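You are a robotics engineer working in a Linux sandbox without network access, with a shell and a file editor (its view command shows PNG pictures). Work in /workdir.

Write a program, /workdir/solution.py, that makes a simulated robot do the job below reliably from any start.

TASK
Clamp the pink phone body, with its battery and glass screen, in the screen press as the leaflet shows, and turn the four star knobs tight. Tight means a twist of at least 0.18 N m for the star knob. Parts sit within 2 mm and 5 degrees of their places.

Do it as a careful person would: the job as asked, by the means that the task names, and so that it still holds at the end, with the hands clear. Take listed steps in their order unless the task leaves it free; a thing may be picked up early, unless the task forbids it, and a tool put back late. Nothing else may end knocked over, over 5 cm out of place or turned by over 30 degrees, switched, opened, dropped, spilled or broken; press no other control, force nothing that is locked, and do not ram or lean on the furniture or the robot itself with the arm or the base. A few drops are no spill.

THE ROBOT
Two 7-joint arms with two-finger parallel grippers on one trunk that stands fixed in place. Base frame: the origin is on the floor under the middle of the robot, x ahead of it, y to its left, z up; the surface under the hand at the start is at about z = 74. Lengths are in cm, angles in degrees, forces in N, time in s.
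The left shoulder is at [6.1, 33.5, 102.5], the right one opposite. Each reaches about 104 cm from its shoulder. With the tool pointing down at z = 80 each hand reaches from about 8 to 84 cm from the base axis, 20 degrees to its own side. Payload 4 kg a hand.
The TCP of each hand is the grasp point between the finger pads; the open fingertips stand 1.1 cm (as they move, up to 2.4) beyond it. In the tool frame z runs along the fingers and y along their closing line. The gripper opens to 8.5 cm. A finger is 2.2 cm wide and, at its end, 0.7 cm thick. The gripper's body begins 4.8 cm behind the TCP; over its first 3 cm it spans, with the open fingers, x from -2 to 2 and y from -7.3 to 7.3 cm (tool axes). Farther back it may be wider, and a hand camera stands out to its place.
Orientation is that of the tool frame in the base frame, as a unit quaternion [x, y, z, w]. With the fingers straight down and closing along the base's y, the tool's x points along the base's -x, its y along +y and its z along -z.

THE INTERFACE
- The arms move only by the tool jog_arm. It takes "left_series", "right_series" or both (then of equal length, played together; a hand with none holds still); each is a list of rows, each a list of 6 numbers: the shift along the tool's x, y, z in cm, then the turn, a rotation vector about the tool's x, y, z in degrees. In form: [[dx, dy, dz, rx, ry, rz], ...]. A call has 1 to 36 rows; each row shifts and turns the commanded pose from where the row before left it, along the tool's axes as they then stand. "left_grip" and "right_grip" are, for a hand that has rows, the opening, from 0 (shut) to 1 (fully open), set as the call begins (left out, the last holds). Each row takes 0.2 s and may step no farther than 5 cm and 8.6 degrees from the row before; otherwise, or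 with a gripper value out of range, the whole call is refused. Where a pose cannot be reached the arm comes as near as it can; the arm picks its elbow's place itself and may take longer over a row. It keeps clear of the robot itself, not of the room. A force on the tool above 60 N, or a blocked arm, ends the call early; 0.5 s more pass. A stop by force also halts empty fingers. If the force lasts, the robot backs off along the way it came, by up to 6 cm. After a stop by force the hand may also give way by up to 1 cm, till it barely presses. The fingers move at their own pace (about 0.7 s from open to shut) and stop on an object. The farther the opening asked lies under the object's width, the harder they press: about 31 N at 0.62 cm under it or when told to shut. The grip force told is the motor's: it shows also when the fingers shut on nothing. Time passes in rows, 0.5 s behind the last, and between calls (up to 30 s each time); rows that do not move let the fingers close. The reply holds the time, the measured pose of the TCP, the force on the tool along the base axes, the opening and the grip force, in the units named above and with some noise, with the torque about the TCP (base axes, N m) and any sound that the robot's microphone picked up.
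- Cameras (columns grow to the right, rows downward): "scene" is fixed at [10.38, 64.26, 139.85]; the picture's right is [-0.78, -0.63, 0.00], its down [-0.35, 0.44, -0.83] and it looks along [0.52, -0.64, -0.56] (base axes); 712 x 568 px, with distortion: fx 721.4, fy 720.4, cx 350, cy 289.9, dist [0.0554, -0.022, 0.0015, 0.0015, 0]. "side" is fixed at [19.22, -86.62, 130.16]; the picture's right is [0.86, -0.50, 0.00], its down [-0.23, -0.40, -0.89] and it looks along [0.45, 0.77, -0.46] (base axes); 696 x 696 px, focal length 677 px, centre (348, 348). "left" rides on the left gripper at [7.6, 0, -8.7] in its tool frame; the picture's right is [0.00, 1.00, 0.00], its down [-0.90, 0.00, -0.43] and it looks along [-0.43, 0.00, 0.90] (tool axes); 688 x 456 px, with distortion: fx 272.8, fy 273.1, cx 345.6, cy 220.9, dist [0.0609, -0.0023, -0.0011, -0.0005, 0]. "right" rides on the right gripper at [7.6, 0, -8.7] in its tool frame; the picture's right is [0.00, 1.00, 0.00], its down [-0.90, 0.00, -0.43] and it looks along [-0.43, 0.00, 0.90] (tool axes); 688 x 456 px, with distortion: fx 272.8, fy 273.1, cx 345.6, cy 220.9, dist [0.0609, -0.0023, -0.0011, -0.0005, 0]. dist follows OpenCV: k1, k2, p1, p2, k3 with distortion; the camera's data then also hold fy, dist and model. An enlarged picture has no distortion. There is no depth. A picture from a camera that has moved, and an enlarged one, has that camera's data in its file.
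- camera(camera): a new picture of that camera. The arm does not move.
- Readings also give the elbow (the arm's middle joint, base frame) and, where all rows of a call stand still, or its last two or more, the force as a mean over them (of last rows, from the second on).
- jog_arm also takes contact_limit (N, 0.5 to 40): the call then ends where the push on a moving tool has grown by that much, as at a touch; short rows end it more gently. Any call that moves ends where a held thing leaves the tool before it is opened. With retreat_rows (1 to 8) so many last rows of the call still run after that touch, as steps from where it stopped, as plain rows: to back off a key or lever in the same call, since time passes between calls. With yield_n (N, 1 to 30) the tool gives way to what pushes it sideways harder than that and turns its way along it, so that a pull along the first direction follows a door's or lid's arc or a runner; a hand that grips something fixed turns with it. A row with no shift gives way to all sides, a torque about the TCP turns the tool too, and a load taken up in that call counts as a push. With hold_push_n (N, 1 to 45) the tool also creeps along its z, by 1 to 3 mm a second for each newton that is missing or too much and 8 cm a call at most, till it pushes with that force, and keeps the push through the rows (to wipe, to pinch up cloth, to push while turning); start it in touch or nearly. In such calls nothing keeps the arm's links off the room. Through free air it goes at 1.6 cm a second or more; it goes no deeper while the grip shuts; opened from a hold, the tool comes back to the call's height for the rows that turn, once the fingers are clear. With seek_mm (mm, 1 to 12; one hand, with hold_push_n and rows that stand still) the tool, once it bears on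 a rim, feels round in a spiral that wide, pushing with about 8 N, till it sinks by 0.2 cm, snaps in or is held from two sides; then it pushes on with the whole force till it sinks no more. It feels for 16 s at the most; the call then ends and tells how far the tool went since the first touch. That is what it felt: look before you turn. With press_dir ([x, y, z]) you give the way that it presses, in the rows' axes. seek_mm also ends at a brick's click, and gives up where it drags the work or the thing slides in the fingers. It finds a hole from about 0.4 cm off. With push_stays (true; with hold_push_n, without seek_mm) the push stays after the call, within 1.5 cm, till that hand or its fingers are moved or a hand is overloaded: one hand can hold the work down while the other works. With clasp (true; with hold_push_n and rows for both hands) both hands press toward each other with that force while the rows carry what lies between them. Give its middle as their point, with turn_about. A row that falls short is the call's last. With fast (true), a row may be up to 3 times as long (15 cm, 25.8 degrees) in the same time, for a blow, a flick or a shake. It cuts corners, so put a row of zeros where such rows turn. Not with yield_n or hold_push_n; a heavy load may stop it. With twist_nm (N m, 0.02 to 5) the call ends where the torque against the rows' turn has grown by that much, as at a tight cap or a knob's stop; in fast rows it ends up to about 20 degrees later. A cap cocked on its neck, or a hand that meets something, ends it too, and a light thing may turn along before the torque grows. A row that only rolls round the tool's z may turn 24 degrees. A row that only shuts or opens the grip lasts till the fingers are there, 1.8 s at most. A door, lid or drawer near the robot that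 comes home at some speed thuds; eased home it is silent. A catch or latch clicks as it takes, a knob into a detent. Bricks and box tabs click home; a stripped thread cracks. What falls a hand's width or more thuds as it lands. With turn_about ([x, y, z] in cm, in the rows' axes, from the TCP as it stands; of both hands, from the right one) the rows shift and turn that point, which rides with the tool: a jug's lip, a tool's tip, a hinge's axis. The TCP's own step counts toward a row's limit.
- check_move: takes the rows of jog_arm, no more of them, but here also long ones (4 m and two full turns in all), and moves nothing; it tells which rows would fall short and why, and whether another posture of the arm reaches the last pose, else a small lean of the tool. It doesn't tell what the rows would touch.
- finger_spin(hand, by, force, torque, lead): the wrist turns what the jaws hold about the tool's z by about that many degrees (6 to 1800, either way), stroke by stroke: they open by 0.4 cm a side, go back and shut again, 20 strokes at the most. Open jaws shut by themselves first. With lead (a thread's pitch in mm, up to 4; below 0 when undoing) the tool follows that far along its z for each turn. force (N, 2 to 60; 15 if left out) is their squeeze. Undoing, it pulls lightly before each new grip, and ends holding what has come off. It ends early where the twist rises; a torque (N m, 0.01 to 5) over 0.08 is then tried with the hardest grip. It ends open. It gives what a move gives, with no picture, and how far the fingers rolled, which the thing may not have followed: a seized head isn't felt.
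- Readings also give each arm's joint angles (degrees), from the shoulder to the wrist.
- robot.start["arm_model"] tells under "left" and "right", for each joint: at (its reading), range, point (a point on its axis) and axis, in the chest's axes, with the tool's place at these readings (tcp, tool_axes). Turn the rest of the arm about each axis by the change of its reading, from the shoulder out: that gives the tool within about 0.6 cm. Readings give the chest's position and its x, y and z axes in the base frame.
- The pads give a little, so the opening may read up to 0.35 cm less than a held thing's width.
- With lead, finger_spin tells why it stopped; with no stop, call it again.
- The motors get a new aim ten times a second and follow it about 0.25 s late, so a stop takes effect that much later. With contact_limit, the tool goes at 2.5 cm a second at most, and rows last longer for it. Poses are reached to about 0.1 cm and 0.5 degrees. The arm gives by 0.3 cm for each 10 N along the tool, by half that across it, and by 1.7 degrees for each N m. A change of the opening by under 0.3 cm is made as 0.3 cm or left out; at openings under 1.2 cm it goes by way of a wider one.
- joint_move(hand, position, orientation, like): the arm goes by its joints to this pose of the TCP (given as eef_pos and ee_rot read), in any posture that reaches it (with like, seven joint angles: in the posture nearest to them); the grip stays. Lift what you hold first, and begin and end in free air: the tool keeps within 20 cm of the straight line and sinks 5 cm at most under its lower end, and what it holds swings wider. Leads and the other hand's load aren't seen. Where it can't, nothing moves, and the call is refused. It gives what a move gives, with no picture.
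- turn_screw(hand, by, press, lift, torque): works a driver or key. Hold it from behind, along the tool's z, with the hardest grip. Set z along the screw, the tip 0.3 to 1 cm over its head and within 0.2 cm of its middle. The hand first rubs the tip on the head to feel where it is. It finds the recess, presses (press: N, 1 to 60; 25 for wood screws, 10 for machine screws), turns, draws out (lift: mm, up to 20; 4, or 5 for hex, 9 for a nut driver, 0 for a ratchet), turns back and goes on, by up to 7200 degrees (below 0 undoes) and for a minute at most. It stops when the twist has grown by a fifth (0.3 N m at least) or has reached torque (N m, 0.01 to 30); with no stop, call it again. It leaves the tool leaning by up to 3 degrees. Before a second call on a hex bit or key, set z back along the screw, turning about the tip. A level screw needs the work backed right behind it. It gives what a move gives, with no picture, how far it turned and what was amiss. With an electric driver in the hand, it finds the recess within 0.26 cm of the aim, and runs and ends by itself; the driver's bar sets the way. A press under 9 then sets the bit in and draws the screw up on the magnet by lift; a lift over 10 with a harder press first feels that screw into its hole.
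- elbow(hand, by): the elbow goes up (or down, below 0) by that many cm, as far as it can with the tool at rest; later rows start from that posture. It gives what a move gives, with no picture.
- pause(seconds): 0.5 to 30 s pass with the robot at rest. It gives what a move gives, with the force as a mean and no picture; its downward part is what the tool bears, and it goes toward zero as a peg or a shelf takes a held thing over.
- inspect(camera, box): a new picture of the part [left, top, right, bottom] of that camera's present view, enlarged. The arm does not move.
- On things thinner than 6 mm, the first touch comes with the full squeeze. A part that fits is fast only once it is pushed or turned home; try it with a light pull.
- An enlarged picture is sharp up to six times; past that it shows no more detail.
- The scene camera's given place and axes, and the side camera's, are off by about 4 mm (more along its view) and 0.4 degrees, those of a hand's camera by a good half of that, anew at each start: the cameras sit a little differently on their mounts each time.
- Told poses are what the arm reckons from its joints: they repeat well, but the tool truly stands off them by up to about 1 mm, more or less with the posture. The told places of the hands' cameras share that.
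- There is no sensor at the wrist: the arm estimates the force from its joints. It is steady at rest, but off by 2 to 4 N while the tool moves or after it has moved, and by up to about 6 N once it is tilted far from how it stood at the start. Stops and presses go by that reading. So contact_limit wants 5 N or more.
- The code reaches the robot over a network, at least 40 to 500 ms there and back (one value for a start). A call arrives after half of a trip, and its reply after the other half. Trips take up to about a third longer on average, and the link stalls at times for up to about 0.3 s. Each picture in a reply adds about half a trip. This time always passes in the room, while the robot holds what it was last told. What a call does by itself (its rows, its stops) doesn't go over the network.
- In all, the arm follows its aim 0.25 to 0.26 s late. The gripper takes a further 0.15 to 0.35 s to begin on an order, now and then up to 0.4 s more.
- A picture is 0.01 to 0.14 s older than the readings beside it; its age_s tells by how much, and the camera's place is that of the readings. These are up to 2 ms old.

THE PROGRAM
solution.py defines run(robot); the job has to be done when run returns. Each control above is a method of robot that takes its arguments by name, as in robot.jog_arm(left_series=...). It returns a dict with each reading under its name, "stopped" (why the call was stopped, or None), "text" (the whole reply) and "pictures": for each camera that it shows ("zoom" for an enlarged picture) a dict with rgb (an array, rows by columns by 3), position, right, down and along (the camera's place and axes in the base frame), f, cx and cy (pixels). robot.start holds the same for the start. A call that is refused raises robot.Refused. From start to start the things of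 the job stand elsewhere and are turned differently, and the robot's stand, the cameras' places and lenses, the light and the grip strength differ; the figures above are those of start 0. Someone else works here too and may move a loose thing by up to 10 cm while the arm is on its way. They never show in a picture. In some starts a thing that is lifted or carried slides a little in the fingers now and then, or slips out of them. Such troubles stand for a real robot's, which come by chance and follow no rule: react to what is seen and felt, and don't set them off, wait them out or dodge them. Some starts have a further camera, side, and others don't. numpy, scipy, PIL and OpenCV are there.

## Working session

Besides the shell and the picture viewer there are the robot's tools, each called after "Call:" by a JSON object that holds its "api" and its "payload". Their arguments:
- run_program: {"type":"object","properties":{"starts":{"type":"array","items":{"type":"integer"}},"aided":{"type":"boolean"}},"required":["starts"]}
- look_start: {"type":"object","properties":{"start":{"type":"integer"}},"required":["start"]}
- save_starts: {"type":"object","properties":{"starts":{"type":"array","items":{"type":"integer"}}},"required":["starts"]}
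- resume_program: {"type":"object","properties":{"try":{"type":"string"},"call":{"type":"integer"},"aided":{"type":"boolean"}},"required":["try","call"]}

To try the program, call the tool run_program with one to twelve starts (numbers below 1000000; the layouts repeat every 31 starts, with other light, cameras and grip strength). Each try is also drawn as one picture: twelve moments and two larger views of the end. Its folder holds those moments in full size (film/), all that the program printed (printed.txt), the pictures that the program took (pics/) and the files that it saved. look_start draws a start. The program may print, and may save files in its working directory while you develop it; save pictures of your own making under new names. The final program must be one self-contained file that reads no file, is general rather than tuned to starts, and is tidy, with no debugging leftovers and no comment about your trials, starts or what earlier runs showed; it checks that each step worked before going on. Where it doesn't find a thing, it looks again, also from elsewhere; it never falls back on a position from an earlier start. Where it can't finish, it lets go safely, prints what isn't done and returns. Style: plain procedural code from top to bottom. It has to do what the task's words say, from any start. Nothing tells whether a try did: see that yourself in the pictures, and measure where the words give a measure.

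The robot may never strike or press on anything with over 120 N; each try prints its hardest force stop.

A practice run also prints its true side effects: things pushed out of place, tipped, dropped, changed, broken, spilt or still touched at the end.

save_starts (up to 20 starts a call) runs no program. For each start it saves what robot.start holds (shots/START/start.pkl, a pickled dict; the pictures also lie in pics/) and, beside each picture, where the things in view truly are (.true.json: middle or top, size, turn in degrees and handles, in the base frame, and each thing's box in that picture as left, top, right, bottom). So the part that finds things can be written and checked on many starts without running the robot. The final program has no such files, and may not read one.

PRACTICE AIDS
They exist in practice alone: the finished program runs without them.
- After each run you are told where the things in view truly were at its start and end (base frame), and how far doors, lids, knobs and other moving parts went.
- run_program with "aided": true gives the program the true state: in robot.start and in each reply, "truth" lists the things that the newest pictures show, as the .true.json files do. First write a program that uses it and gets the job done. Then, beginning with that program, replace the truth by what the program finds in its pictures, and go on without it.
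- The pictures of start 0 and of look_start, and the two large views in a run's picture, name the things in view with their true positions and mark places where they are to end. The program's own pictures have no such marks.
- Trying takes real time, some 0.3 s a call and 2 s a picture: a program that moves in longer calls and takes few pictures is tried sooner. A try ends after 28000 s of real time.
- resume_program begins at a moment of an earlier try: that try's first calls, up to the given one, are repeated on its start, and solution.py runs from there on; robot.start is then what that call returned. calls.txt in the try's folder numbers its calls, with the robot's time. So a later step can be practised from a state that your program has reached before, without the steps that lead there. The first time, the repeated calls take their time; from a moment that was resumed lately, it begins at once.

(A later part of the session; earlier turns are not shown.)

```bash
cd /workdir && cat src/b_shapes.py src/d_vision.py
```

```text
# ---------------------------------------------------------------- shapes
# A shape holds points along its edges, for matching with pictures, and
# triangles, for telling which of those points are hidden. An edge's hue is the
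# way in which the colour changes from its outside to its inside (zero: any).

ANY, DARK, LIGHT = (0, 0, 0), (-1, -1, -1), (1, 1, 1)
ORANGE, RED, PINK = (1, 0, -2), (1, -1, -1), (1, -1.5, 0)
GREEN, BLUE = (-1, 1, -1), (-2, 0, 1)


def ring(outline, z):
    return np.c_[outline, np.full(len(outline), float(z))]


def oblong(hx, hy, radius=0.0, x=0.0, y=0.0):
    points = []
    for k, (sx, sy) in enumerate(((1, 1), (-1, 1), (-1, -1), (1, -1))):
        for a in np.radians(90 * k + np.linspace(0, 90, 5 if radius > 0.3 else 3 if radius else 1)):
            points.append([x + sx * (hx - radius) + radius * np.cos(a),
                           y + sy * (hy - radius) + radius * np.sin(a)])
    return np.array(points)


def circle(radius, x=0.0, y=0.0, count=16, lobe=0.0):
    a = np.linspace(0, 2 * np.pi, count, endpoint=False)
    r = radius + lobe * np.cos(6 * a)
    return np.c_[x + r * np.cos(a), y + r * np.sin(a)]


def edges(starts, ends, face1, face2, hue, marked, outward=None, spacing=0.25):
    lengths = norm(ends - starts)
    counts = np.ceil(lengths / spacing).astype(int)
    i = np.repeat(np.arange(len(starts)), counts)
    along = np.concatenate([(np.arange(n) + 0.5) / max(n, 1) for n in counts])[:, None]
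    outward = unit(face1 + face2) if outward is None else outward
    return {"point": starts[i] + along * (ends - starts)[i], "tangent": unit(ends - starts)[i],
            "face1": face1[i], "face2": face2[i], "outward": outward[i],
            "length": lengths[i] / counts[i], "marked": np.full(len(i), marked),
            "hue": np.tile(unit(np.array(hue, float)), (len(i), 1)),
            "triangle": np.zeros((0, 3, 3))}


def join(*shapes):
    return {key: np.concatenate([s[key] for s in shapes]) for key in shapes[0]}


def moved(shape, pose):
    out = dict(shape, point=apply(pose, shape["point"]), triangle=apply(pose, shape["triangle"]))
    for key in ("tangent", "face1", "face2", "outward"):
        out[key] = shape[key] @ pose[:3, :3].T
    return out


def subset(shape, keep):
    return {key: value if key == "triangle" else value[keep] for key, value in shape.items()}


def solid(levels, hue, creased=False, spacing=0.25):
    """A body through (outline, z) levels; creased: its top rim shows from all sides."""
    rings = [ring(outline, z) for outline, z in levels]
    after = [np.roll(r, -1, 0) for r in rings]
    up = np.tile([0.0, 0.0, 1.0], (len(rings[0]), 1))
    sides = [unit(np.cross(after[k] - rings[k], rings[k + 1] - rings[k]))
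             for k in range(len(rings) - 1)]
    faces = [-up] + sides + [up]
    pieces, triangles = [], []
    for k, r in enumerate(rings):
        top = k == len(rings) - 1
        pieces.append(edges(r, after[k], faces[k], faces[k + 1], hue, creased and top, None, spacing))
        if not top:
            pieces.append(edges(r, rings[k + 1], sides[k], np.roll(sides[k], 1, 0), hue, False,
                                None, spacing))
            triangles += [np.stack([r, after[k], after[k + 1]], 1),
                          np.stack([r, after[k + 1], rings[k + 1]], 1)]
    for r, way in ((rings[0], -1), (rings[-1], 1)):
        triangles.append(np.stack([np.tile(r[0], (len(r) - 2, 1)), r[1:-1], r[2:]][::way], 1))
    return dict(join(*pieces), triangle=np.concatenate(triangles))


def patch(outline, z, hue, spacing=0.25):
    """The border of a hole or a print on a face that looks upward."""
    r = ring(outline, z)
    after = np.roll(r, -1, 0)
    up = np.tile([0.0, 0.0, 1.0], (len(r), 1))
    return edges(r, after, up, up, hue, True, unit(np.cross(after - r, up)), spacing)


def block(x0, x1, y0, y1, z0, z1):
    outline = oblong((x1 - x0) / 2, abs(y1 - y0) / 2, 0, (x0 + x1) / 2, (y0 + y1) / 2)
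    return solid([(outline, z0), (outline, z1)], ANY, spacing=0.8)


def ell(inset):
    a, b = 1.3 - inset, 0.3 + inset
    return np.array([[a, a], [-a, a], [-a, b], [b, b], [b, -a], [a, -a]])


# ---------------------------------------------------------------- pictures

def make_shot(picture, correction=None):
    """A picture with its camera's pose and its colour gradients."""
    told = np.eye(4)
    axes = np.array([picture["right"], picture["down"], picture["along"]], float).T
    told[:3, :3] = Rotation.from_matrix(axes).as_matrix()
    told[:3, 3] = picture["position"]
    rgb = cv2.GaussianBlur(np.asarray(picture["rgb"], np.float32), (0, 0), 1.0)
    rgb *= 130.0 / max(float(np.percentile(rgb[::4, ::4].max(2), 70)), 40.0)
    dist = picture.get("dist")
    return {"told": told, "pose": told if correction is None else told @ correction, "rgb": rgb,
            "gx": cv2.Sobel(rgb, cv2.CV_32F, 1, 0) / 8, "gy": cv2.Sobel(rgb, cv2.CV_32F, 0, 1) / 8,
            "f": np.array([picture["f"], picture.get("fy") or picture["f"]], float),
            "centre": np.array([picture["cx"], picture["cy"]], float) - 0.5,
            "dist": None if dist is None else np.array(dist, float),
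            "size": np.array(rgb.shape[1::-1]), "cover": np.zeros((0, 3, 3))}


def project(shot, points):
    """Pixels and depths of points; what lies behind the camera falls outside the picture."""
    local = apply(inv(shot["pose"]), points)
    depth = local[..., 2]
    xy = local[..., :2] / np.maximum(depth, 0.05)[..., None]
    if shot["dist"] is not None:
        k1, k2, p1, p2, k3 = shot["dist"]
        x, y = np.clip(xy[..., 0], -2, 2), np.clip(xy[..., 1], -2, 2)
        r = np.minimum(x * x + y * y, 3.0)
        xy = xy * (1 + k1 * r + k2 * r * r + k3 * r ** 3)[..., None] + np.stack(
            [2 * p1 * x * y + p2 * (r + 2 * x * x), p1 * (r + 2 * y * y) + 2 * p2 * x * y], -1)
    return xy * shot["f"] + shot["centre"], depth


def sample(image, pixels):
    pixels = np.asarray(pixels, np.float32)
    return cv2.remap(image, pixels[..., 0], pixels[..., 1], cv2.INTER_LINEAR)


def in_view(shot, points, margin=4):
    pixels, depth = project(shot, points)
    return (depth > 1) & (pixels > margin).all(-1) & (pixels < shot["size"] - 1 - margin).all(-1)


def hidden(eye, points, triangles):
    """Which points lie behind any of the triangles, seen from the eye."""
    a, b, c = (triangles[:, k] - eye for k in range(3))
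    normal = np.cross(b - a, c - a)
    offset = (normal * a).sum(1)
    front = offset < -1e-9
    a, b, c, normal, offset = a[front], b[front], c[front], normal[front], offset[front]
    rays = points - eye
    rays = rays - 0.15 * unit(rays)
    behind = rays @ normal.T < offset
    for p, q in ((a, b), (b, c), (c, a)):
        behind &= rays @ np.cross(p, q).T <= 0
    return behind.any(1)


def visible(shot, shape, pose, cover=None):
    """The edge points of a shape that the shot should show."""
    eye = apply(inv(pose), shot["pose"][:3, 3])
    toward = unit(eye - shape["point"])
    s1, s2 = (toward * shape["face1"]).sum(1), (toward * shape["face2"]).sum(1)
    keep = (s1 * s2 < 0) | (shape["marked"] & (s1 > 0.1) & (s2 > 0.1))
    seen = subset(shape, keep & in_view(shot, apply(pose, shape["point"])))
    others = shot["cover"] if cover is None else np.concatenate([shot["cover"], cover])
    triangles = np.concatenate([shape["triangle"], apply(inv(pose), others)])
    return subset(seen, ~hidden(eye, seen["point"] + 0.05 * seen["outward"], triangles))


def outline_in(shot, seen, pose):
    """Pixels, outward normals and pixels per cm of the edge points."""
    pixels, depth = project(shot, apply(pose, seen["point"]))
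    along = unit(project(shot, apply(pose, seen["point"] + 0.01 * seen["tangent"]))[0] - pixels)
    out = project(shot, apply(pose, seen["point"] + 0.01 * seen["outward"]))[0] - pixels
    normals = np.c_[along[:, 1], -along[:, 0]]
    normals *= np.where((normals * out).sum(1) < 0, -1.0, 1.0)[:, None]
    return pixels, normals, shot["f"][0] / np.maximum(depth, 1.0)


def edge_strength(shot, pixels, normals, hues):
    """How much each of the pixels (points by trials) looks like that point's edge."""
    gx, gy = sample(shot["gx"], pixels), sample(shot["gy"], pixels)
    nx, ny = (normals[:, k, None, None].astype(np.float32) for k in (0, 1))
    across = -(gx * nx + gy * ny)
    size = norm(across)
    match = (across * hues[:, None].astype(np.float32)).sum(2)
    size = np.where(hues.any(1)[:, None], np.clip(2.5 * match, 0.12 * size, size), size)
    return np.maximum(size - norm(gx * ny - gy * nx), 0)


def find_edges(shot, seen, pose, reach):
    """For each edge point, the likeliest edge within reach of it in the picture."""
    pixels, normals, scale = outline_in(shot, seen, pose)
    span = max(reach * float(np.median(scale)), 2.0)
    steps = np.arange(-np.ceil(span) - 1, np.ceil(span) + 1.1)
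    strength = edge_strength(shot, pixels[:, None] + steps[:, None] * normals[:, None], normals,
                             seen["hue"])
    before, middle, after = strength[:, :-2], strength[:, 1:-1], strength[:, 2:]
    peaks = (middle >= before) & (middle > after) & (middle > 1.5)
    best = (peaks * np.sqrt(middle) * np.exp(-(steps[1:-1] / span) ** 2)).argmax(1)
    at = np.arange(len(best)), best
    bend = np.minimum(before[at] - 2 * middle[at] + after[at], -1e-6)
    offset = steps[best + 1] + np.clip(0.5 * (before[at] - after[at]) / bend, -0.5, 0.5)
    return {"shot": shot, "point": seen["point"], "normal": normals, "scale": scale,
            "found": pixels + offset[:, None] * normals, "length": seen["length"],
            "group": np.where((seen["face1"] == seen["face2"]).all(1), 2, abs(seen["tangent"][:, 0]) > 0.7),
            "trust": peaks[at] * np.minimum(middle[at] / 3.0, 1.0)}


def misfit(match, pose):
    """Distances in cm, across the line of sight, from the edge points to their edges."""
    pixels = project(match["shot"], apply(pose, match["point"]))[0]
    return ((pixels - match["found"]) * match["normal"]).sum(1) / match["scale"]


def agreement(match, pose, reach):
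    reach = np.maximum(reach, 1.5 / match["scale"])
    return match["trust"] * np.maximum(1 - (misfit(match, pose) / reach) ** 2, 0) ** 2


def refine(shots, shape, pose, freedom, reach=0.25, cover=None, anchor=None):
    """Fit a shape's edges to the shots. freedom: how far each of the six ways may stray.

    Gives the pose, the visible edges' length, the share of them that was found, and the
    weakest such share among the long edges, the short edges and the markings.
    """
    anchor = pose if anchor is None else anchor
    stiffness = np.diag(1 / np.maximum(np.array(freedom, float), 1e-4) ** 2)
    matches = []
    for stage, span in enumerate(np.geomspace(reach, 0.06, 5)):
        if stage in (0, 2):
            views = [(shot, visible(shot, shape, pose, cover)) for shot in shots]
        matches = [find_edges(shot, seen, pose, span) for shot, seen in views if len(seen["point"]) > 3]
        if not matches:
            return {"pose": pose, "share": 0.0, "weakest": 0.0, "length": 0.0, "matches": []}
        for _ in range(3):
            weight = np.concatenate([agreement(m, pose, 1.2 * span) * m["length"] for m in matches])
            errors = np.array([np.concatenate([misfit(m, pose @ nudge(step)) for m in matches])
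                               for step in np.vstack([np.zeros(6), 0.01 * np.eye(6)])])
            slopes = (errors[1:] - errors[0]) / 0.01
            weighted = slopes * weight / 0.02 ** 2
            pose = pose @ nudge(np.linalg.solve(weighted @ slopes.T + stiffness,
                                                stiffness @ gap(pose, anchor) - weighted @ errors[0]))
    length = sum(np.bincount(m["group"], m["length"], 3) for m in matches)
    found = sum(np.bincount(m["group"], agreement(m, pose, 0.09) * m["length"], 3) for m in matches)
    return {"pose": pose, "share": found.sum() / length.sum(), "weakest": ((found + 0.5) / (length + 0.5)).min(),
            "length": length.sum(), "matches": matches}


def slide(shot, shape, pose, offsets, cover=None):
    """The best of the given shifts (base axes) of a pose, and how well it matches."""
    seen = visible(shot, shape, pose, cover)
    if len(seen["point"]) < 8:
        return 0.0, pose
    run_length = np.cumsum(seen["length"])
    seen = subset(seen, np.searchsorted(run_length, np.linspace(0, run_length[-1], 72)[1:-1]))
    normals = outline_in(shot, seen, pose)[1]
    pixels = project(shot, apply(pose, seen["point"])[:, None] + offsets)[0]
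    strength = edge_strength(shot, pixels, normals, seen["hue"])
    scores = (strength / (strength + 4.0)).mean(0)
    return float(scores.max()), shift(*offsets[scores.argmax()]) @ pose


def coarser(shot, point, step):
    """The shot with its edges widened to suit a search in steps of that size."""
    blur = 0.6 * step * shot["f"][0] / norm(point - shot["pose"][:3, 3])
    if blur < 1:
        return shot
    gain = float(np.hypot(blur, 1.4) / 1.4)
    return dict(shot, **{k: cv2.GaussianBlur(shot[k], (0, 0), blur) * gain for k in ("gx", "gy")})


def grid(reach, step):
    line = np.arange(-round(reach / step), round(reach / step) + 1) * step
    return np.array([[x, y, 0.0] for x in line for y in line])


def search(shot, shape, poses, reach, freedom, cover=None, step=0.15):
    """Fit a shape that stands about as one of the poses, and within reach of it on the level."""
    rough, offsets = coarser(shot, poses[0][:3, 3], step), grid(reach, step)
    trials = sorted((slide(rough, shape, pose, offsets, cover) for pose in poses), key=lambda trial: -trial[0])
    fits = [refine([shot], shape, start, freedom, 1.6 * step, cover) for _, start in trials[:2]]
    return max(fits, key=lambda fit: fit["share"])


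def likeness(rgb, tone):
    """From 0 to 1, how well colours agree with a tone: a hue angle, "dark" or "grey"."""
    red, green, blue = np.moveaxis(np.log(np.maximum(rgb, 0) + 12), -1, 0)
    u, v = red - green, (red + green - 2 * blue) / np.sqrt(3)
    strength = np.hypot(u, v)
    if tone == "dark":
        return np.interp(strength, (0.35, 0.55), (1, 0)) * np.interp(rgb.max(-1), (70, 110), (1, 0.3))
    if tone == "grey":
        return np.interp(strength, (0.3, 0.45), (1, 0)) * np.interp(rgb.max(-1), (45, 70), (0, 1))
    return (np.interp(strength, (0.15, 0.35), (0, 1))
            * np.interp(abs(wrap(np.degrees(np.arctan2(v, u)) - tone)), (15, 27), (1, 0)))


def tone_share(shot, kind, pose, cover=None):
    """How much of the band just inside a part's outline has the part's colour."""
    seen = visible(shot, SKINS[kind], pose, cover)
    if len(seen["point"]) < 8:
        return 0.0
    pixels, normals, scale = outline_in(shot, seen, pose)
    inside = pixels - 0.25 * scale[:, None] * normals
    return float(likeness(sample(shot["rgb"], inside[None]), TONES[kind]).mean())


def top_view(shot, centre, reach):
    """The square round a point as seen from straight above: colours, and edges by their doubled angle."""
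    line = np.arange(-reach, reach, CELL)
    points = np.dstack(np.meshgrid(line, line, [0.0])) + centre
    pixels = project(shot, points)[0]
    free = np.ones(shot["rgb"].shape[:2], np.uint8)
    corners, depths = project(shot, shot["cover"])
    for triangle in corners[(depths > 1).all(1)]:
        cv2.fillConvexPoly(free, triangle.round().astype(np.int32), 0)
    valid = cv2.erode(in_view(shot, points) * sample(free, pixels), np.ones((3, 3)))
    rgb = cv2.GaussianBlur(sample(shot["rgb"], pixels), (0, 0), 0.6)
    gx, gy = cv2.Sobel(rgb, cv2.CV_32F, 1, 0) / 8, cv2.Sobel(rgb, cv2.CV_32F, 0, 1) / 8
    weight = valid / ((gx * gx + gy * gy).sum(2) + 16)
    return {"point": points, "valid": valid, "rgb": rgb,
            "cos": (gx * gx - gy * gy).sum(2) * weight, "sin": 2 * (gx * gy).sum(2) * weight}


def stamp(image, points, weights):
    """At each cell, the weighted sum of the image over the points set down round it."""
    half = int(abs(points[:, :2]).max() / CELL) + 3
    kernel = np.zeros((2 * half + 1, 2 * half + 1), np.float32)
    x, y = (points[:, :2] / CELL + half).round().astype(int).T
    np.add.at(kernel, (y, x), weights)
    return cv2.filter2D(image.astype(np.float32), -1, cv2.GaussianBlur(kernel, (3, 3), 0.6),
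                        borderType=cv2.BORDER_CONSTANT)


def proposals(shot, kind, centre, reach):
    """Likely poses of an upright part whose foot is as high as the centre, the best first."""
    skin = SKINS[kind]
    top = skin["point"][:, 2].max()
    rim = subset(skin, skin["point"][:, 2] > top - 0.01)
    view = top_view(shot, centre + (0, 0, top), reach)
    colour = likeness(view["rgb"], TONES[kind]) * view["valid"]
    lengthwise = (abs(rim["tangent"][:, 0]) > 0.7).astype(int)
    weights = rim["length"] / np.bincount(lengthwise, rim["length"])[lengthwise] / 2
    yaws = {"guide": range(0, 360, 15), "knob": range(0, 60, 20)}.get(kind, range(0, 180, 4))
    scores = []
    for yaw in yaws:
        stencil = moved(rim, turn(z=yaw))
        tx, ty = stencil["tangent"][:, :2].T
        outline = (stamp(view["cos"], stencil["point"], weights * (ty * ty - tx * tx))
                   + stamp(view["sin"], stencil["point"], weights * -2 * tx * ty))
        band = np.concatenate([stencil["point"][:, :2] + inset * np.c_[-ty, tx] for inset in (0.25, 0.5)])
        scores.append(outline * stamp(colour, band, np.tile(weights / 2, 2)))
    best, found = np.max(scores, 0), []
    while best.max() > 0.18 and len(found) < 8:
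        at = np.unravel_index(best.argmax(), best.shape)
        pose = shift(*view["point"][at][:2], centre[2]) @ turn(z=yaws[np.argmax([s[at] for s in scores])])
        found.append((float(best.max()), pose))
        best[(abs(apply(inv(pose), view["point"])) < abs(rim["point"]).max(0) + 1).all(2)] = 0
    return found
```

```bash
cd /workdir && cat src/e_arm.py src/f_look.py src/g_find.py
```

```text
# ---------------------------------------------------------------- the arms

HANDS = ("left", "right")
DOWN = turn(y=180)
FULL_WIDTH = 8.5
UPPER_ARM, FOREARM, WRIST_TO_TCP, STRETCH = 42.1, 31.4, 30.95, 72.7


def call(job, control, **arguments):
    reply = getattr(job["robot"], control)(**arguments)
    if "left_eef_pos" in reply:
        job["now"] = reply
    return reply


def tool(job, hand):
    pose = shift(*job["now"][hand + "_eef_pos"])
    pose[:3, :3] = Rotation.from_quat(job["now"][hand + "_ee_rot"]).as_matrix()
    return pose


def opening(job, hand):
    return float(job["now"][hand + "_gripper_width"])


def force(job, hand):
    return np.array(job["now"][hand + "_contact_force"], float)


def tip(width):
    """How far the fingertips stand beyond the TCP; the fingers swing on links."""
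    return np.sqrt(5.75 ** 2 - (width / 2 - 0.55) ** 2) - 3.27


def hand_blocks(width):
    """The gripper, its cameras and the wrist as boxes in the tool frame."""
    w, t = width / 2, tip(width)
    finger = [(1.1, w, w + 0.8, t - 3.8, t), (0.8, w + 0.8, w + 1.6, t - 4.0, t - 1.0),
              (1.4, w + 0.1, w + 2.2, t - 6.5, t - 3.7), (1.4, w + 1.0, w + 3.2, t - 7.5, t - 4.6),
              (2.0, 0.6 * w, w + 2.0, -7.8, t - 6.0)]
    return [(-x, x, s * y0, s * y1, z0, z1) for x, y0, y1, z0, z1 in finger for s in (1, -1)] + [
        (-1.5, 1.5, -7.3, 7.3, -8.0, -4.8), (-3.8, 3.8, -6.5, 6.5, -12.0, -6.5),
        (-4.4, 4.4, -4.4, 4.4, -34.0, -12.0), (-6.8, -3.0, -2.5, 2.5, -11.5, -6.8),
        (3.0, 8.5, -4.6, 4.6, -17.0, -13.0), (4.0, 10.2, -2.0, 2.0, -12.0, -7.2)]


def box_points(x0, x1, y0, y1, z0, z1, spacing):
    """Points all over the faces of a box."""
    lines = [np.linspace(a, b, int(np.ceil(abs(b - a) / spacing)) + 1)
             for a, b in ((x0, x1), (y0, y1), (z0, z1))]
    points = np.stack(np.meshgrid(*lines, indexing="ij"), -1)
    face = np.ones(points.shape[:3], bool)
    face[1:-1, 1:-1, 1:-1] = False
    return points[face]


@lru_cache(maxsize=None)
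def hand_points(width):
    """Points on the hand, and the room that each should keep round it."""
    points = np.concatenate([box_points(*b, 0.6 if k < 4 else 1.2 if k < 10 else 2.5)
                             for k, b in enumerate(hand_blocks(width))])
    return points, np.interp(points[:, 2], (-12, -5, -1.5), (1.5, 0.7, 0.1))


def hand_cover(width, pose):
    return apply(pose, np.concatenate([block(*b)["triangle"] for b in hand_blocks(width)[:12]]))


def wrist_of(pose):
    return pose[:3, 3] - WRIST_TO_TCP * pose[:3, 2]


def posture(job, hand, pose):
    """With the elbow up: the arm's stretch, the wrist's bend, its twist and the tool's roll."""
    line = wrist_of(pose) - job["shoulder"][hand]
    stretch = float(norm(line))
    ahead = line / stretch
    upward = unit(np.array([0.0, 0.0, 1.0]) - ahead[2] * ahead)
    cos = np.clip((stretch ** 2 + FOREARM ** 2 - UPPER_ARM ** 2) / (2 * stretch * FOREARM), -1, 1)
    sin = np.sqrt(1 - cos ** 2)
    forearm, under = cos * ahead - sin * upward, -sin * ahead - cos * upward
    local = pose[:3, :3].T @ forearm
    twist = bearing((pose[:3, 2] @ under, pose[:3, 2] @ np.cross(forearm, under)))
    return stretch, float(np.degrees(np.arccos(np.clip(local[2], -1, 1)))), twist, -bearing(local)


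def reachable(job, hand, pose, spare=0.0):
    stretch, bend, twist, roll = posture(job, hand, pose)
    return 28 < stretch <= STRETCH + 0.01 - spare and 25 < bend < 110 and abs(twist) < 75 and abs(roll) < 155


def drawn_in(job, hand, pose):
    """The pose, shifted toward the shoulder on the level as far as the arm's length demands."""
    line = wrist_of(pose) - job["shoulder"][hand]
    over = norm(line[:2]) - np.sqrt(STRETCH ** 2 - line[2] ** 2)
    return shift(*(-max(over, 0.0) * unit(line[:2]))) @ pose


def obstacle(pose, x0, x1, y0, y1, z0, z1):
    return (inv(pose @ shift((x0 + x1) / 2, (y0 + y1) / 2, (z0 + z1) / 2)),
            np.array([x1 - x0, y1 - y0, z1 - z0]) / 2)


def part_box(kind):
    x, y, z = KINDS[kind]["size"]
    return -x / 2, x / 2, -y / 2, y / 2, 0.0, z


def furniture(job, hand):
    """Boxes round the press, the leaflet, the wall and the work places to either side."""
    press, leaflet = job["press"][hand], job["leaflet"]
    boxes = [obstacle(press, *b) for b in (
        (-9.5, 9.5, -6.2, 6.2, -1, PLATE_TOP), (-150, 150, 39, 80, -50, 150),
        (44, 90, -9.3, -0.5, -1, 1.8), (45.4, 90, -8, -1.7, -1, 7), (42.7, 90, 1.5, 13, -1, 1.6),
        (52, 90, 0, 15, -1, 7), (52, 120, 18, 40, -1, 30), (-120, -43, 0, 40, -1, 13))]
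    boxes += [obstacle(press, x - 0.3, x + 0.3, y - 0.3, y + 0.3, 0, STUD_TOP) for x, y in STUDS]
    reach = 21.3
    if leaflet is None:
        leaflet, reach = press @ shift(y=17.5), 32.0
    return boxes + [obstacle(leaflet @ turn(x=LEAFLET_SLOPE), -reach, reach, -1, 31, -1.5, 0),
                    obstacle(leaflet @ turn(x=LEAFLET_SLOPE), 4 - reach, reach - 4, -1, 26, -14, 0),
                    obstacle(leaflet, -reach, reach, 0, 20, -1, 0.5)]


def obstacles(job, hand, but=None):
    boxes = furniture(job, hand) + job["racks"]
    for kind, seat in job["placed"]:
        if seat is not but:
            arms = [(-1.3, 1.3, 0.3, 1.3, 0, 2.4), (0.3, 1.3, -1.3, 1.3, 0, 2.4)]
            boxes += [obstacle(job["press"][hand] @ seat, *b)
                      for b in (arms if kind == "guide" else [part_box(kind)])]
    return boxes + [obstacle(p["pose"], *part_box(p["kind"])) for p in job["loose"] if p is not but]


def distances(points, boxes):
    """From each point to the nearest box; below zero inside one."""
    nearest = np.full(len(points), 99.0)
    for into, half in boxes:
        out = abs(apply(into, points)) - half
        nearest = np.minimum(nearest, norm(np.maximum(out, 0)) + np.minimum(out.max(1), 0))
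    return nearest


def room(job, hand, pose, width, boxes):
    """How much more room than it needs the hand has at this pose."""
    points, need = hand_points(round(width, 1))
    points = apply(pose, points)
    if (points[:, 2] - need).min() < job["press"][hand][2, 3] - 0.15:
        return -1.0
    return float((distances(points, boxes) - need).min())


def between(a, b, step=4.0, swing=8.0):
    """Poses along the straight way from a to b."""
    change = gap(a, b)
    count = int(max(1, np.ceil(norm(change[:3]) / step), np.ceil(norm(change[3:]) / swing)))
    return [a @ nudge(change * (k + 1) / count) for k in range(count)]


def jog(job, hand, poses, width=None, **options):
    """Lead the hand through the poses. Gives the reason if it was stopped.

    Rows count from the commanded pose, which is not told: job["aim"] follows it.
    """
    if width is not None:
        options[hand + "_grip"] = float(np.clip(width / FULL_WIDTH, 0, 1))
    for first in range(0, len(poses), 36):
        way = [job["aim"][hand]] + poses[first:first + 36]
        options[hand + "_series"] = [gap(a, b).round(4).tolist() for a, b in zip(way, way[1:])]
        stopped = call(job, "jog_arm", **options)["stopped"]
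        off, gone = gap(way[-1], tool(job, hand)), gap(way[0], way[-1])
        lost = stopped or norm(off[:3]) > 0.8 or norm(off[3:]) > 3
        belief = 1.0 if lost else min(0.7, 0.04 * norm(gone[:3]))
        job["aim"][hand] = way[-1] @ nudge(belief * off)
        load = job["load"]
        if load and load["hand"] == hand and opening(job, hand) < load["least"]:
            raise Slipped
        if lost:
            return stopped or "fell short"
    return None


def move(job, hand, pose, width=None, step=4.0, **options):
    return jog(job, hand, between(job["aim"][hand], pose, step), width, **options)


def grip(job, hand, width):
    jog(job, hand, [job["aim"][hand]] * 3, width)


def settle(job, hand, pose, tolerance=0.04):
    """Go to the pose and correct until the readings agree with it."""
    move(job, hand, pose)
    for _ in range(4):
        off = gap(tool(job, hand), pose)
        if norm(off[:3]) < tolerance and norm(off[3:]) < 0.3:
            break
        move(job, hand, job["aim"][hand] @ nudge(0.7 * off))
        job["aim"][hand] = pose


def lean_and_yaw(pose):
    """A tool's orientation as a turn about the vertical, followed by a lean (a rotation vector)."""
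    axis = np.cross([0.0, 0.0, -1.0], pose[:3, 2])
    lean = unit(axis) * (180 - tilt_of(pose))
    return lean, yaw_of(inv(turn(*lean)) @ pose @ DOWN)


def route(job, hand, goal, height):
    """Poses that go up to the height, across, and down to the goal, rolling the way the wrist can."""
    start = job["aim"][hand]
    a, b = (drawn_in(job, hand, shift(z=max(height - p[2, 3], 0)) @ p) for p in (start, goal))
    (lean_a, yaw_a), (lean_b, yaw_b) = lean_and_yaw(a), lean_and_yaw(b)
    roll = -bearing(start[:3, :3].T @ (wrist_of(start) - np.array(job["now"][hand + "_elbow"])))
    roll += wrap(posture(job, hand, a)[3] - roll)
    swing = wrap(bearing(wrist_of(b) - job["shoulder"][hand]) - bearing(wrist_of(a) - job["shoulder"][hand]))
    expected = swing + roll - posture(job, hand, b)[3]
    yaw_by = expected + wrap(yaw_b - yaw_a - expected)
    count = int(max(1, np.ceil(norm(b[:3, 3] - a[:3, 3]) / 3.5),
                    np.ceil((abs(yaw_by) + norm(lean_b - lean_a)) / 8.2)))
    across = [drawn_in(job, hand, shift(*(a[:3, 3] + t * (b[:3, 3] - a[:3, 3])))
                       @ turn(*(lean_a + t * (lean_b - lean_a))) @ turn(z=yaw_a + t * yaw_by) @ DOWN)
              for t in np.arange(1, count + 1) / count]
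    return between(start, a, 3.0) + across + between(b, goal, 3.0)


def way_is_clear(job, hand, poses, width):
    boxes, load = obstacles(job, hand), job["load"]
    if any(room(job, hand, pose, width, boxes) < 0.5 for pose in poses):
        return False
    if not load:
        return True
    boxes.append(obstacle(job["press"][hand], -99, 99, -99, 99, -9, 0))
    points = apply(load["pose"], box_points(*part_box(load["kind"]), 1.0))
    return all(distances(apply(pose, points), boxes).min() > 0.8 for pose in poses)


def travel(job, hand, goal, width=None):
    """Take the hand to a pose in free air, by the lowest clear way."""
    start = job["aim"][hand]
    widest = max(opening(job, hand), width or 0.0)
    for rise in (0, 2, 4, 7, 11, 16, 22):
        poses = route(job, hand, goal, min(start[2, 3], goal[2, 3]) + rise)
        fine = [p for a, b in zip([start] + poses, poses) for p in between(a, b, 1.8)]
        middle = [p for p in fine if all(apart(p, q) > 0.5 or norm(gap(p, q)[3:]) > 5 for q in (start, goal))]
        if not job["press"] or way_is_clear(job, hand, middle, widest):
            break
    if jog(job, hand, poses, width):
        move(job, hand, drawn_in(job, hand, shift(z=7) @ job["aim"][hand]))
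        change_posture(job, hand, drawn_in(job, hand, shift(z=7) @ goal))
        move(job, hand, goal)


def change_posture(job, hand, pose):
    """Go to the pose by the joints, ending with the elbow up."""
    stretch, bend, twist, roll = posture(job, hand, pose)
    line = wrist_of(pose) - job["shoulder"][hand]
    elbow = np.arccos(np.clip((stretch ** 2 - UPPER_ARM ** 2 - FOREARM ** 2) / (2 * UPPER_ARM * FOREARM), -1, 1))
    raised = bearing((norm(line[:2]), line[2])) + bearing((UPPER_ARM + FOREARM * np.cos(elbow), FOREARM * np.sin(elbow)))
    side = -1 if hand == "left" else 1
    like = [side * bearing(line), 90 - raised, 0.0, np.degrees(elbow), -side * twist, bend, -side * roll]
    call(job, "joint_move", hand=hand, position=pose[:3, 3].tolist(), like=[float(a) for a in like],
         orientation=Rotation.from_matrix(pose[:3, :3]).as_quat().tolist())
    job["aim"][hand] = tool(job, hand)


def park(job, hand):
    side = 1 if hand == "left" else -1
    roll = np.clip(posture(job, hand, job["aim"][hand])[3], -110, 110)
    place = job["shoulder"][hand] + (36, 12 * side, -4)
    if norm(job["aim"][hand][:3, 3] - place) > 2:
        travel(job, hand, shift(*place) @ turn(z=180 + 18 * side - roll) @ DOWN)


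def take_turn(job, hand):
    """Only one hand works over the bench at a time."""
    park(job, HANDS[1 - HANDS.index(hand)])


# ---------------------------------------------------------------- looking with the hands

def look(job, hand, points=None):
    """A picture from the hand, enlarged round the points if any are given."""
    if points is None:
        picture = call(job, "camera", camera=hand)["pictures"][hand]
    else:
        lens = dict(job["lens"][hand], pose=tool(job, hand) @ job["mount"][hand])
        pixels = np.clip(project(lens, points)[0], 0, lens["size"])
        low, high = pixels.min(0), pixels.max(0)
        half = lens["size"] / 2 * np.clip(((high - low) / lens["size"]).max(), 0.17, 0.9)
        middle = np.clip((low + high) / 2, half, lens["size"] - half)
        box = [int(v) for v in np.r_[middle - half, middle + half]]
        picture = call(job, "inspect", camera=hand, box=box)["pictures"]["zoom"]
    shot = make_shot(picture, job["correction"][hand])
    shot["tool"] = shot["told"] @ inv(job["mount"][hand])
    shot["cover"] = hand_cover(opening(job, hand), shot["tool"])
    return shot


def around(kind, pose, margin):
    x0, x1, y0, y1, z0, z1 = (-9.5, 9.5, -6.2, 6.2, 0, 2) if kind == "press" else part_box(kind)
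    return apply(pose, box_points(x0 - margin, x1 + margin, y0 - margin, y1 + margin, z0, z1, 99))


def view_pose(job, hand, point, distance, rolls=None):
    """A tool pose from which the hand's camera looks at the point as steeply as it can."""
    boxes = obstacles(job, hand) if job["press"] else None
    outward = bearing(point - job["shoulder"][hand])
    roll_now = posture(job, hand, job["aim"][hand])[3]
    choices = []
    for lean in range(0, 70, 8):
        for roll in rolls or range(-140, 141, 35):
            pose = turn(z=outward) @ turn(y=-lean) @ turn(z=180 - roll) @ DOWN
            camera = pose @ job["mount"][hand]
            pose = shift(*(point - apply(camera, (0, -0.1 * distance, distance)))) @ pose
            choices.append((180 - tilt_of(camera) + 0.3 * lean + 0.08 * abs(roll - roll_now), pose))
    for _, pose in sorted(choices, key=lambda choice: choice[0]):
        if reachable(job, hand, pose) and (boxes is None or room(job, hand, pose, FULL_WIDTH, boxes) > 1):
            return pose
    return None


def calibrate(job, hand):
    """Find how the hand's camera sits on its mount, from the press and the hand's own fingertips."""
    take_turn(job, hand)
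    press = job["press"][hand]
    way = 1 if posture(job, hand, job["aim"][hand])[3] > 0 else -1
    stations = []
    for roll, distance in ((120, 30), (30, 20), (-80, 23)):
        pose = view_pose(job, hand, apply(press, (0, 0, MAT_TOP)), distance, [way * roll, way * (roll - 30)])
        if pose is None:
            continue
        travel(job, hand, pose, FULL_WIDTH)
        call(job, "pause", seconds=0.5)
        at = tool(job, hand)
        job["views"].append(look(job, hand))
        stations.append((at, look(job, hand, around("press", press, 1.5)),
                         look(job, hand, apply(at, PADS["point"] * (1, 1.1, 1)))))
    mount = job["mount"][hand]
    mount = mount @ nudge(np.mean([gap(at @ mount, shot["told"]) for at, shot, _ in stations], 0))
    job["mount"][hand] = mount
    correction = np.zeros(6)
    for rough in (True, False):
        sights = []
        for _, scene, fingers in stations:
            if rough:
                fit = search(scene, SHAPES["press"], turned(press, (-1.5, 0, 1.5)), 2.5, (1,) * 6)
            else:
                fit = refine([scene], SHAPES["press"], press, (0.1,) * 6, 0.15)
            if fit["share"] > 0.5:
                sights.append((fit, None))
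            at = fingers["told"] @ inv(mount)
            fit = refine([fingers], PADS, at, (0.3, 0.3, 0.4, 0.2, 0.2, 0.2), 0.5 if rough else 0.25)
            if fit["share"] > 0.45 and not rough:
                sights.append((fit, at))
        if sum(at is None for _, at in sights) < 2:
            raise GiveUp("the press could not be measured")
        weights = [np.sqrt(agreement(fit["matches"][0], fit["pose"], 0.07) * fit["matches"][0]["length"]) / 0.02
                   for fit, _ in sights]

        def errors(x):
            out = [x[:6] / (0.2, 0.2, 0.3, 0.2, 0.2, 0.2), x[9:11] / 0.2]
            for (fit, at), weight, play in zip(sights, weights, x[12:].reshape(-1, 6)):
                match = fit["matches"][0]
                match["shot"]["pose"] = match["shot"]["told"] @ nudge(x[:6])
                pose = level(press, press[2, 3]) @ nudge(x[6:12]) if at is None else at
                out += [misfit(match, pose @ nudge(play)) * weight, play / (0.03, 0.03, 0.03, 0.05, 0.05, 0.05)]
            return np.concatenate(out)

        x = least_squares(errors, np.r_[correction, np.zeros(6 + 6 * len(sights))], loss="soft_l1", max_nfev=25).x
        correction, press = x[:6], level(press, press[2, 3]) @ nudge(x[6:12])
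        for _, scene, fingers in stations:
            scene["pose"], fingers["pose"] = (shot["told"] @ nudge(correction) for shot in (scene, fingers))
    job["correction"][hand], job["press"][hand] = nudge(correction), press
    note("calibrated", hand, correction, gap(turn(z=-90), press), np.array([f["share"] for f, _ in sights]))


# ---------------------------------------------------------------- finding things

ON_RACKS = ("body", "battery", "glass", "foam")
LYING = (1, 1, 0.03, 0.1, 0.1, 10)
SURVEY = ((-20, 0), (22, -8), (25, 14), (0, -16), (-2, 10), (36, -18), (-22, -18))


def find_press(job):
    """Take a first fix on the press from all cameras; its y is to point away from the robot."""
    for _ in range(2):
        shots = [make_shot(call(job, "camera", camera="scene")["pictures"]["scene"])]
        fits = []
        for shot in shots + [look(job, hand) for hand in HANDS]:
            for _, pose in proposals(shot, "press", np.array([60.0, 0.0, BENCH]), 45)[:3]:
                pose = pose if pose[0, 1] > 0 else pose @ turn(z=180)
                fit = search(shot, SHAPES["press"], turned(pose, (-2, 0, 2)), 1.0, LYING, step=0.25)
                if fit["share"] > 0.45 and tone_share(shot, "press", fit["pose"]) > 0.6:
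                    fits.append((fit["share"] * fit["length"] / norm(gap(shot["pose"], pose)[:3]), fit["pose"]))
        if fits:
            job["press"] = dict.fromkeys(HANDS, max(fits, key=lambda fit: fit[0])[1])
            return
        for hand in HANDS:
            park(job, hand)
    raise GiveUp("the press was not found")


def find_leaflet(job):
    start = job["press"]["left"] @ shift(y=19)
    fits = [search(shot, LEAFLET, turned(start, (-3, 0, 3)), 12, (1, 1, 0.01, 0.01, 0.01, 2), step=0.4)
            for shot in job.pop("views")]
    best = max(fits, key=lambda fit: fit["share"] ** 2 * fit["length"])
    note("leaflet", gap(job["press"]["left"], best["pose"]), best["share"], best["length"])
    if best["share"] > 0.45 and best["length"] > 40:
        job["leaflet"] = best["pose"]


def assembly(job, kinds=tuple(KINDS)):
    return join(SHAPES["press"], *[moved(SHAPES[kind], seat) for kind, seat in job["placed"] if kind in kinds])


def cover_of(job, hand, pose):
    """Triangles of all known things that may hide a part lying at the pose."""
    return np.concatenate([apply(job["press"][hand], assembly(job)["triangle"])] + [
        apply(part["pose"], block(*part_box(part["kind"]))["triangle"])
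        for part in job["loose"] if 2 < apart(part["pose"], pose) < 15])


def believable(shot, kind, fit, cover=None):
    x, y, _ = KINDS[kind]["size"]
    return (fit["share"] > 0.55 and fit["weakest"] > 0.3 and fit["length"] > x + y
            and tone_share(shot, kind, fit["pose"], cover) > 0.45)


def sight(job, hand, kind, pose, reach, angles):
    """Look closely for a part that lies near the pose. Gives its pose if it is there."""
    shot, cover = look(job, hand, around(kind, pose, reach + 0.5)), cover_of(job, hand, pose)
    fit = search(shot, SHAPES[kind], turned(pose, angles), reach, LYING, cover)
    show("sight " + kind, shot, fit)
    note("  sight", kind, pose[:3, 3], gap(pose, fit["pose"]), fit["share"], fit["weakest"], fit["length"], tone_share(shot, kind, fit["pose"], cover))
    return level(fit["pose"], fit["pose"][2, 3]) if believable(shot, kind, fit, cover) else None


def missing(job, kind):
    known = [k for k, _ in job["placed"]] + [part["kind"] for part in job["loose"]]
    return len(SEATS[kind]) - known.count(kind)


def scan(job, hand, point):
    """Look round the point for the parts whose places are not known."""
    shot, bench = look(job, hand), job["press"][hand][2, 3]
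    show("scan", shot)
    for kind in ("body", "foam", "plate", "guide", "glass", "battery", "knob", "bar"):
        angles = {"guide": range(0, 360, 12), "knob": range(0, 60, 10)}.get(kind) or [
            a + b for a in (-3, 0, 3) for b in range(0, KINDS[kind]["period"], 180)]
        for height in (RACK_TOP, 0.0) if kind in ON_RACKS else (0.0,):
            if not missing(job, kind):
                break
            for _, pose in proposals(shot, kind, np.r_[point[:2], bench + height], 28):
                middle = pose[None, :3, 3] + (0, 0, 0.2)
                if not missing(job, kind) or distances(middle, obstacles(job, hand))[0] < 0.1:
                    continue
                cover = cover_of(job, hand, pose)
                fit = search(shot, SHAPES[kind], turned(pose, angles), 1.5, LYING, cover, 0.2)
                pose = sight(job, hand, kind, fit["pose"], 0.6, angles) if believable(shot, kind, fit, cover) else None
                if pose is not None:
                    job["loose"].append({"kind": kind, "pose": pose})
                    if height:
                        job["racks"].append(obstacle(pose, -3.8, 3.8, -5.5, 5.5, -2, -0.2))


def survey(job, kinds, near=None):
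    """Look over the bench from place to place till all parts of these kinds are found."""
    points = [] if near is None else [near]
    for offset, rolls in ((0, None), (5, (-90, 90, -60, 60))):
        points += [apply(job["press"]["left"], (x + offset, y - offset, 0)) for x, y in SURVEY]
        while points and any(missing(job, kind) for kind in kinds):
            point = points.pop(0)
            hand = "left" if point[1] > 0 else "right"
            pose = view_pose(job, hand, point, 36, rolls)
            if pose is not None:
                take_turn(job, hand)
                travel(job, hand, pose, FULL_WIDTH)
                scan(job, hand, point)
```

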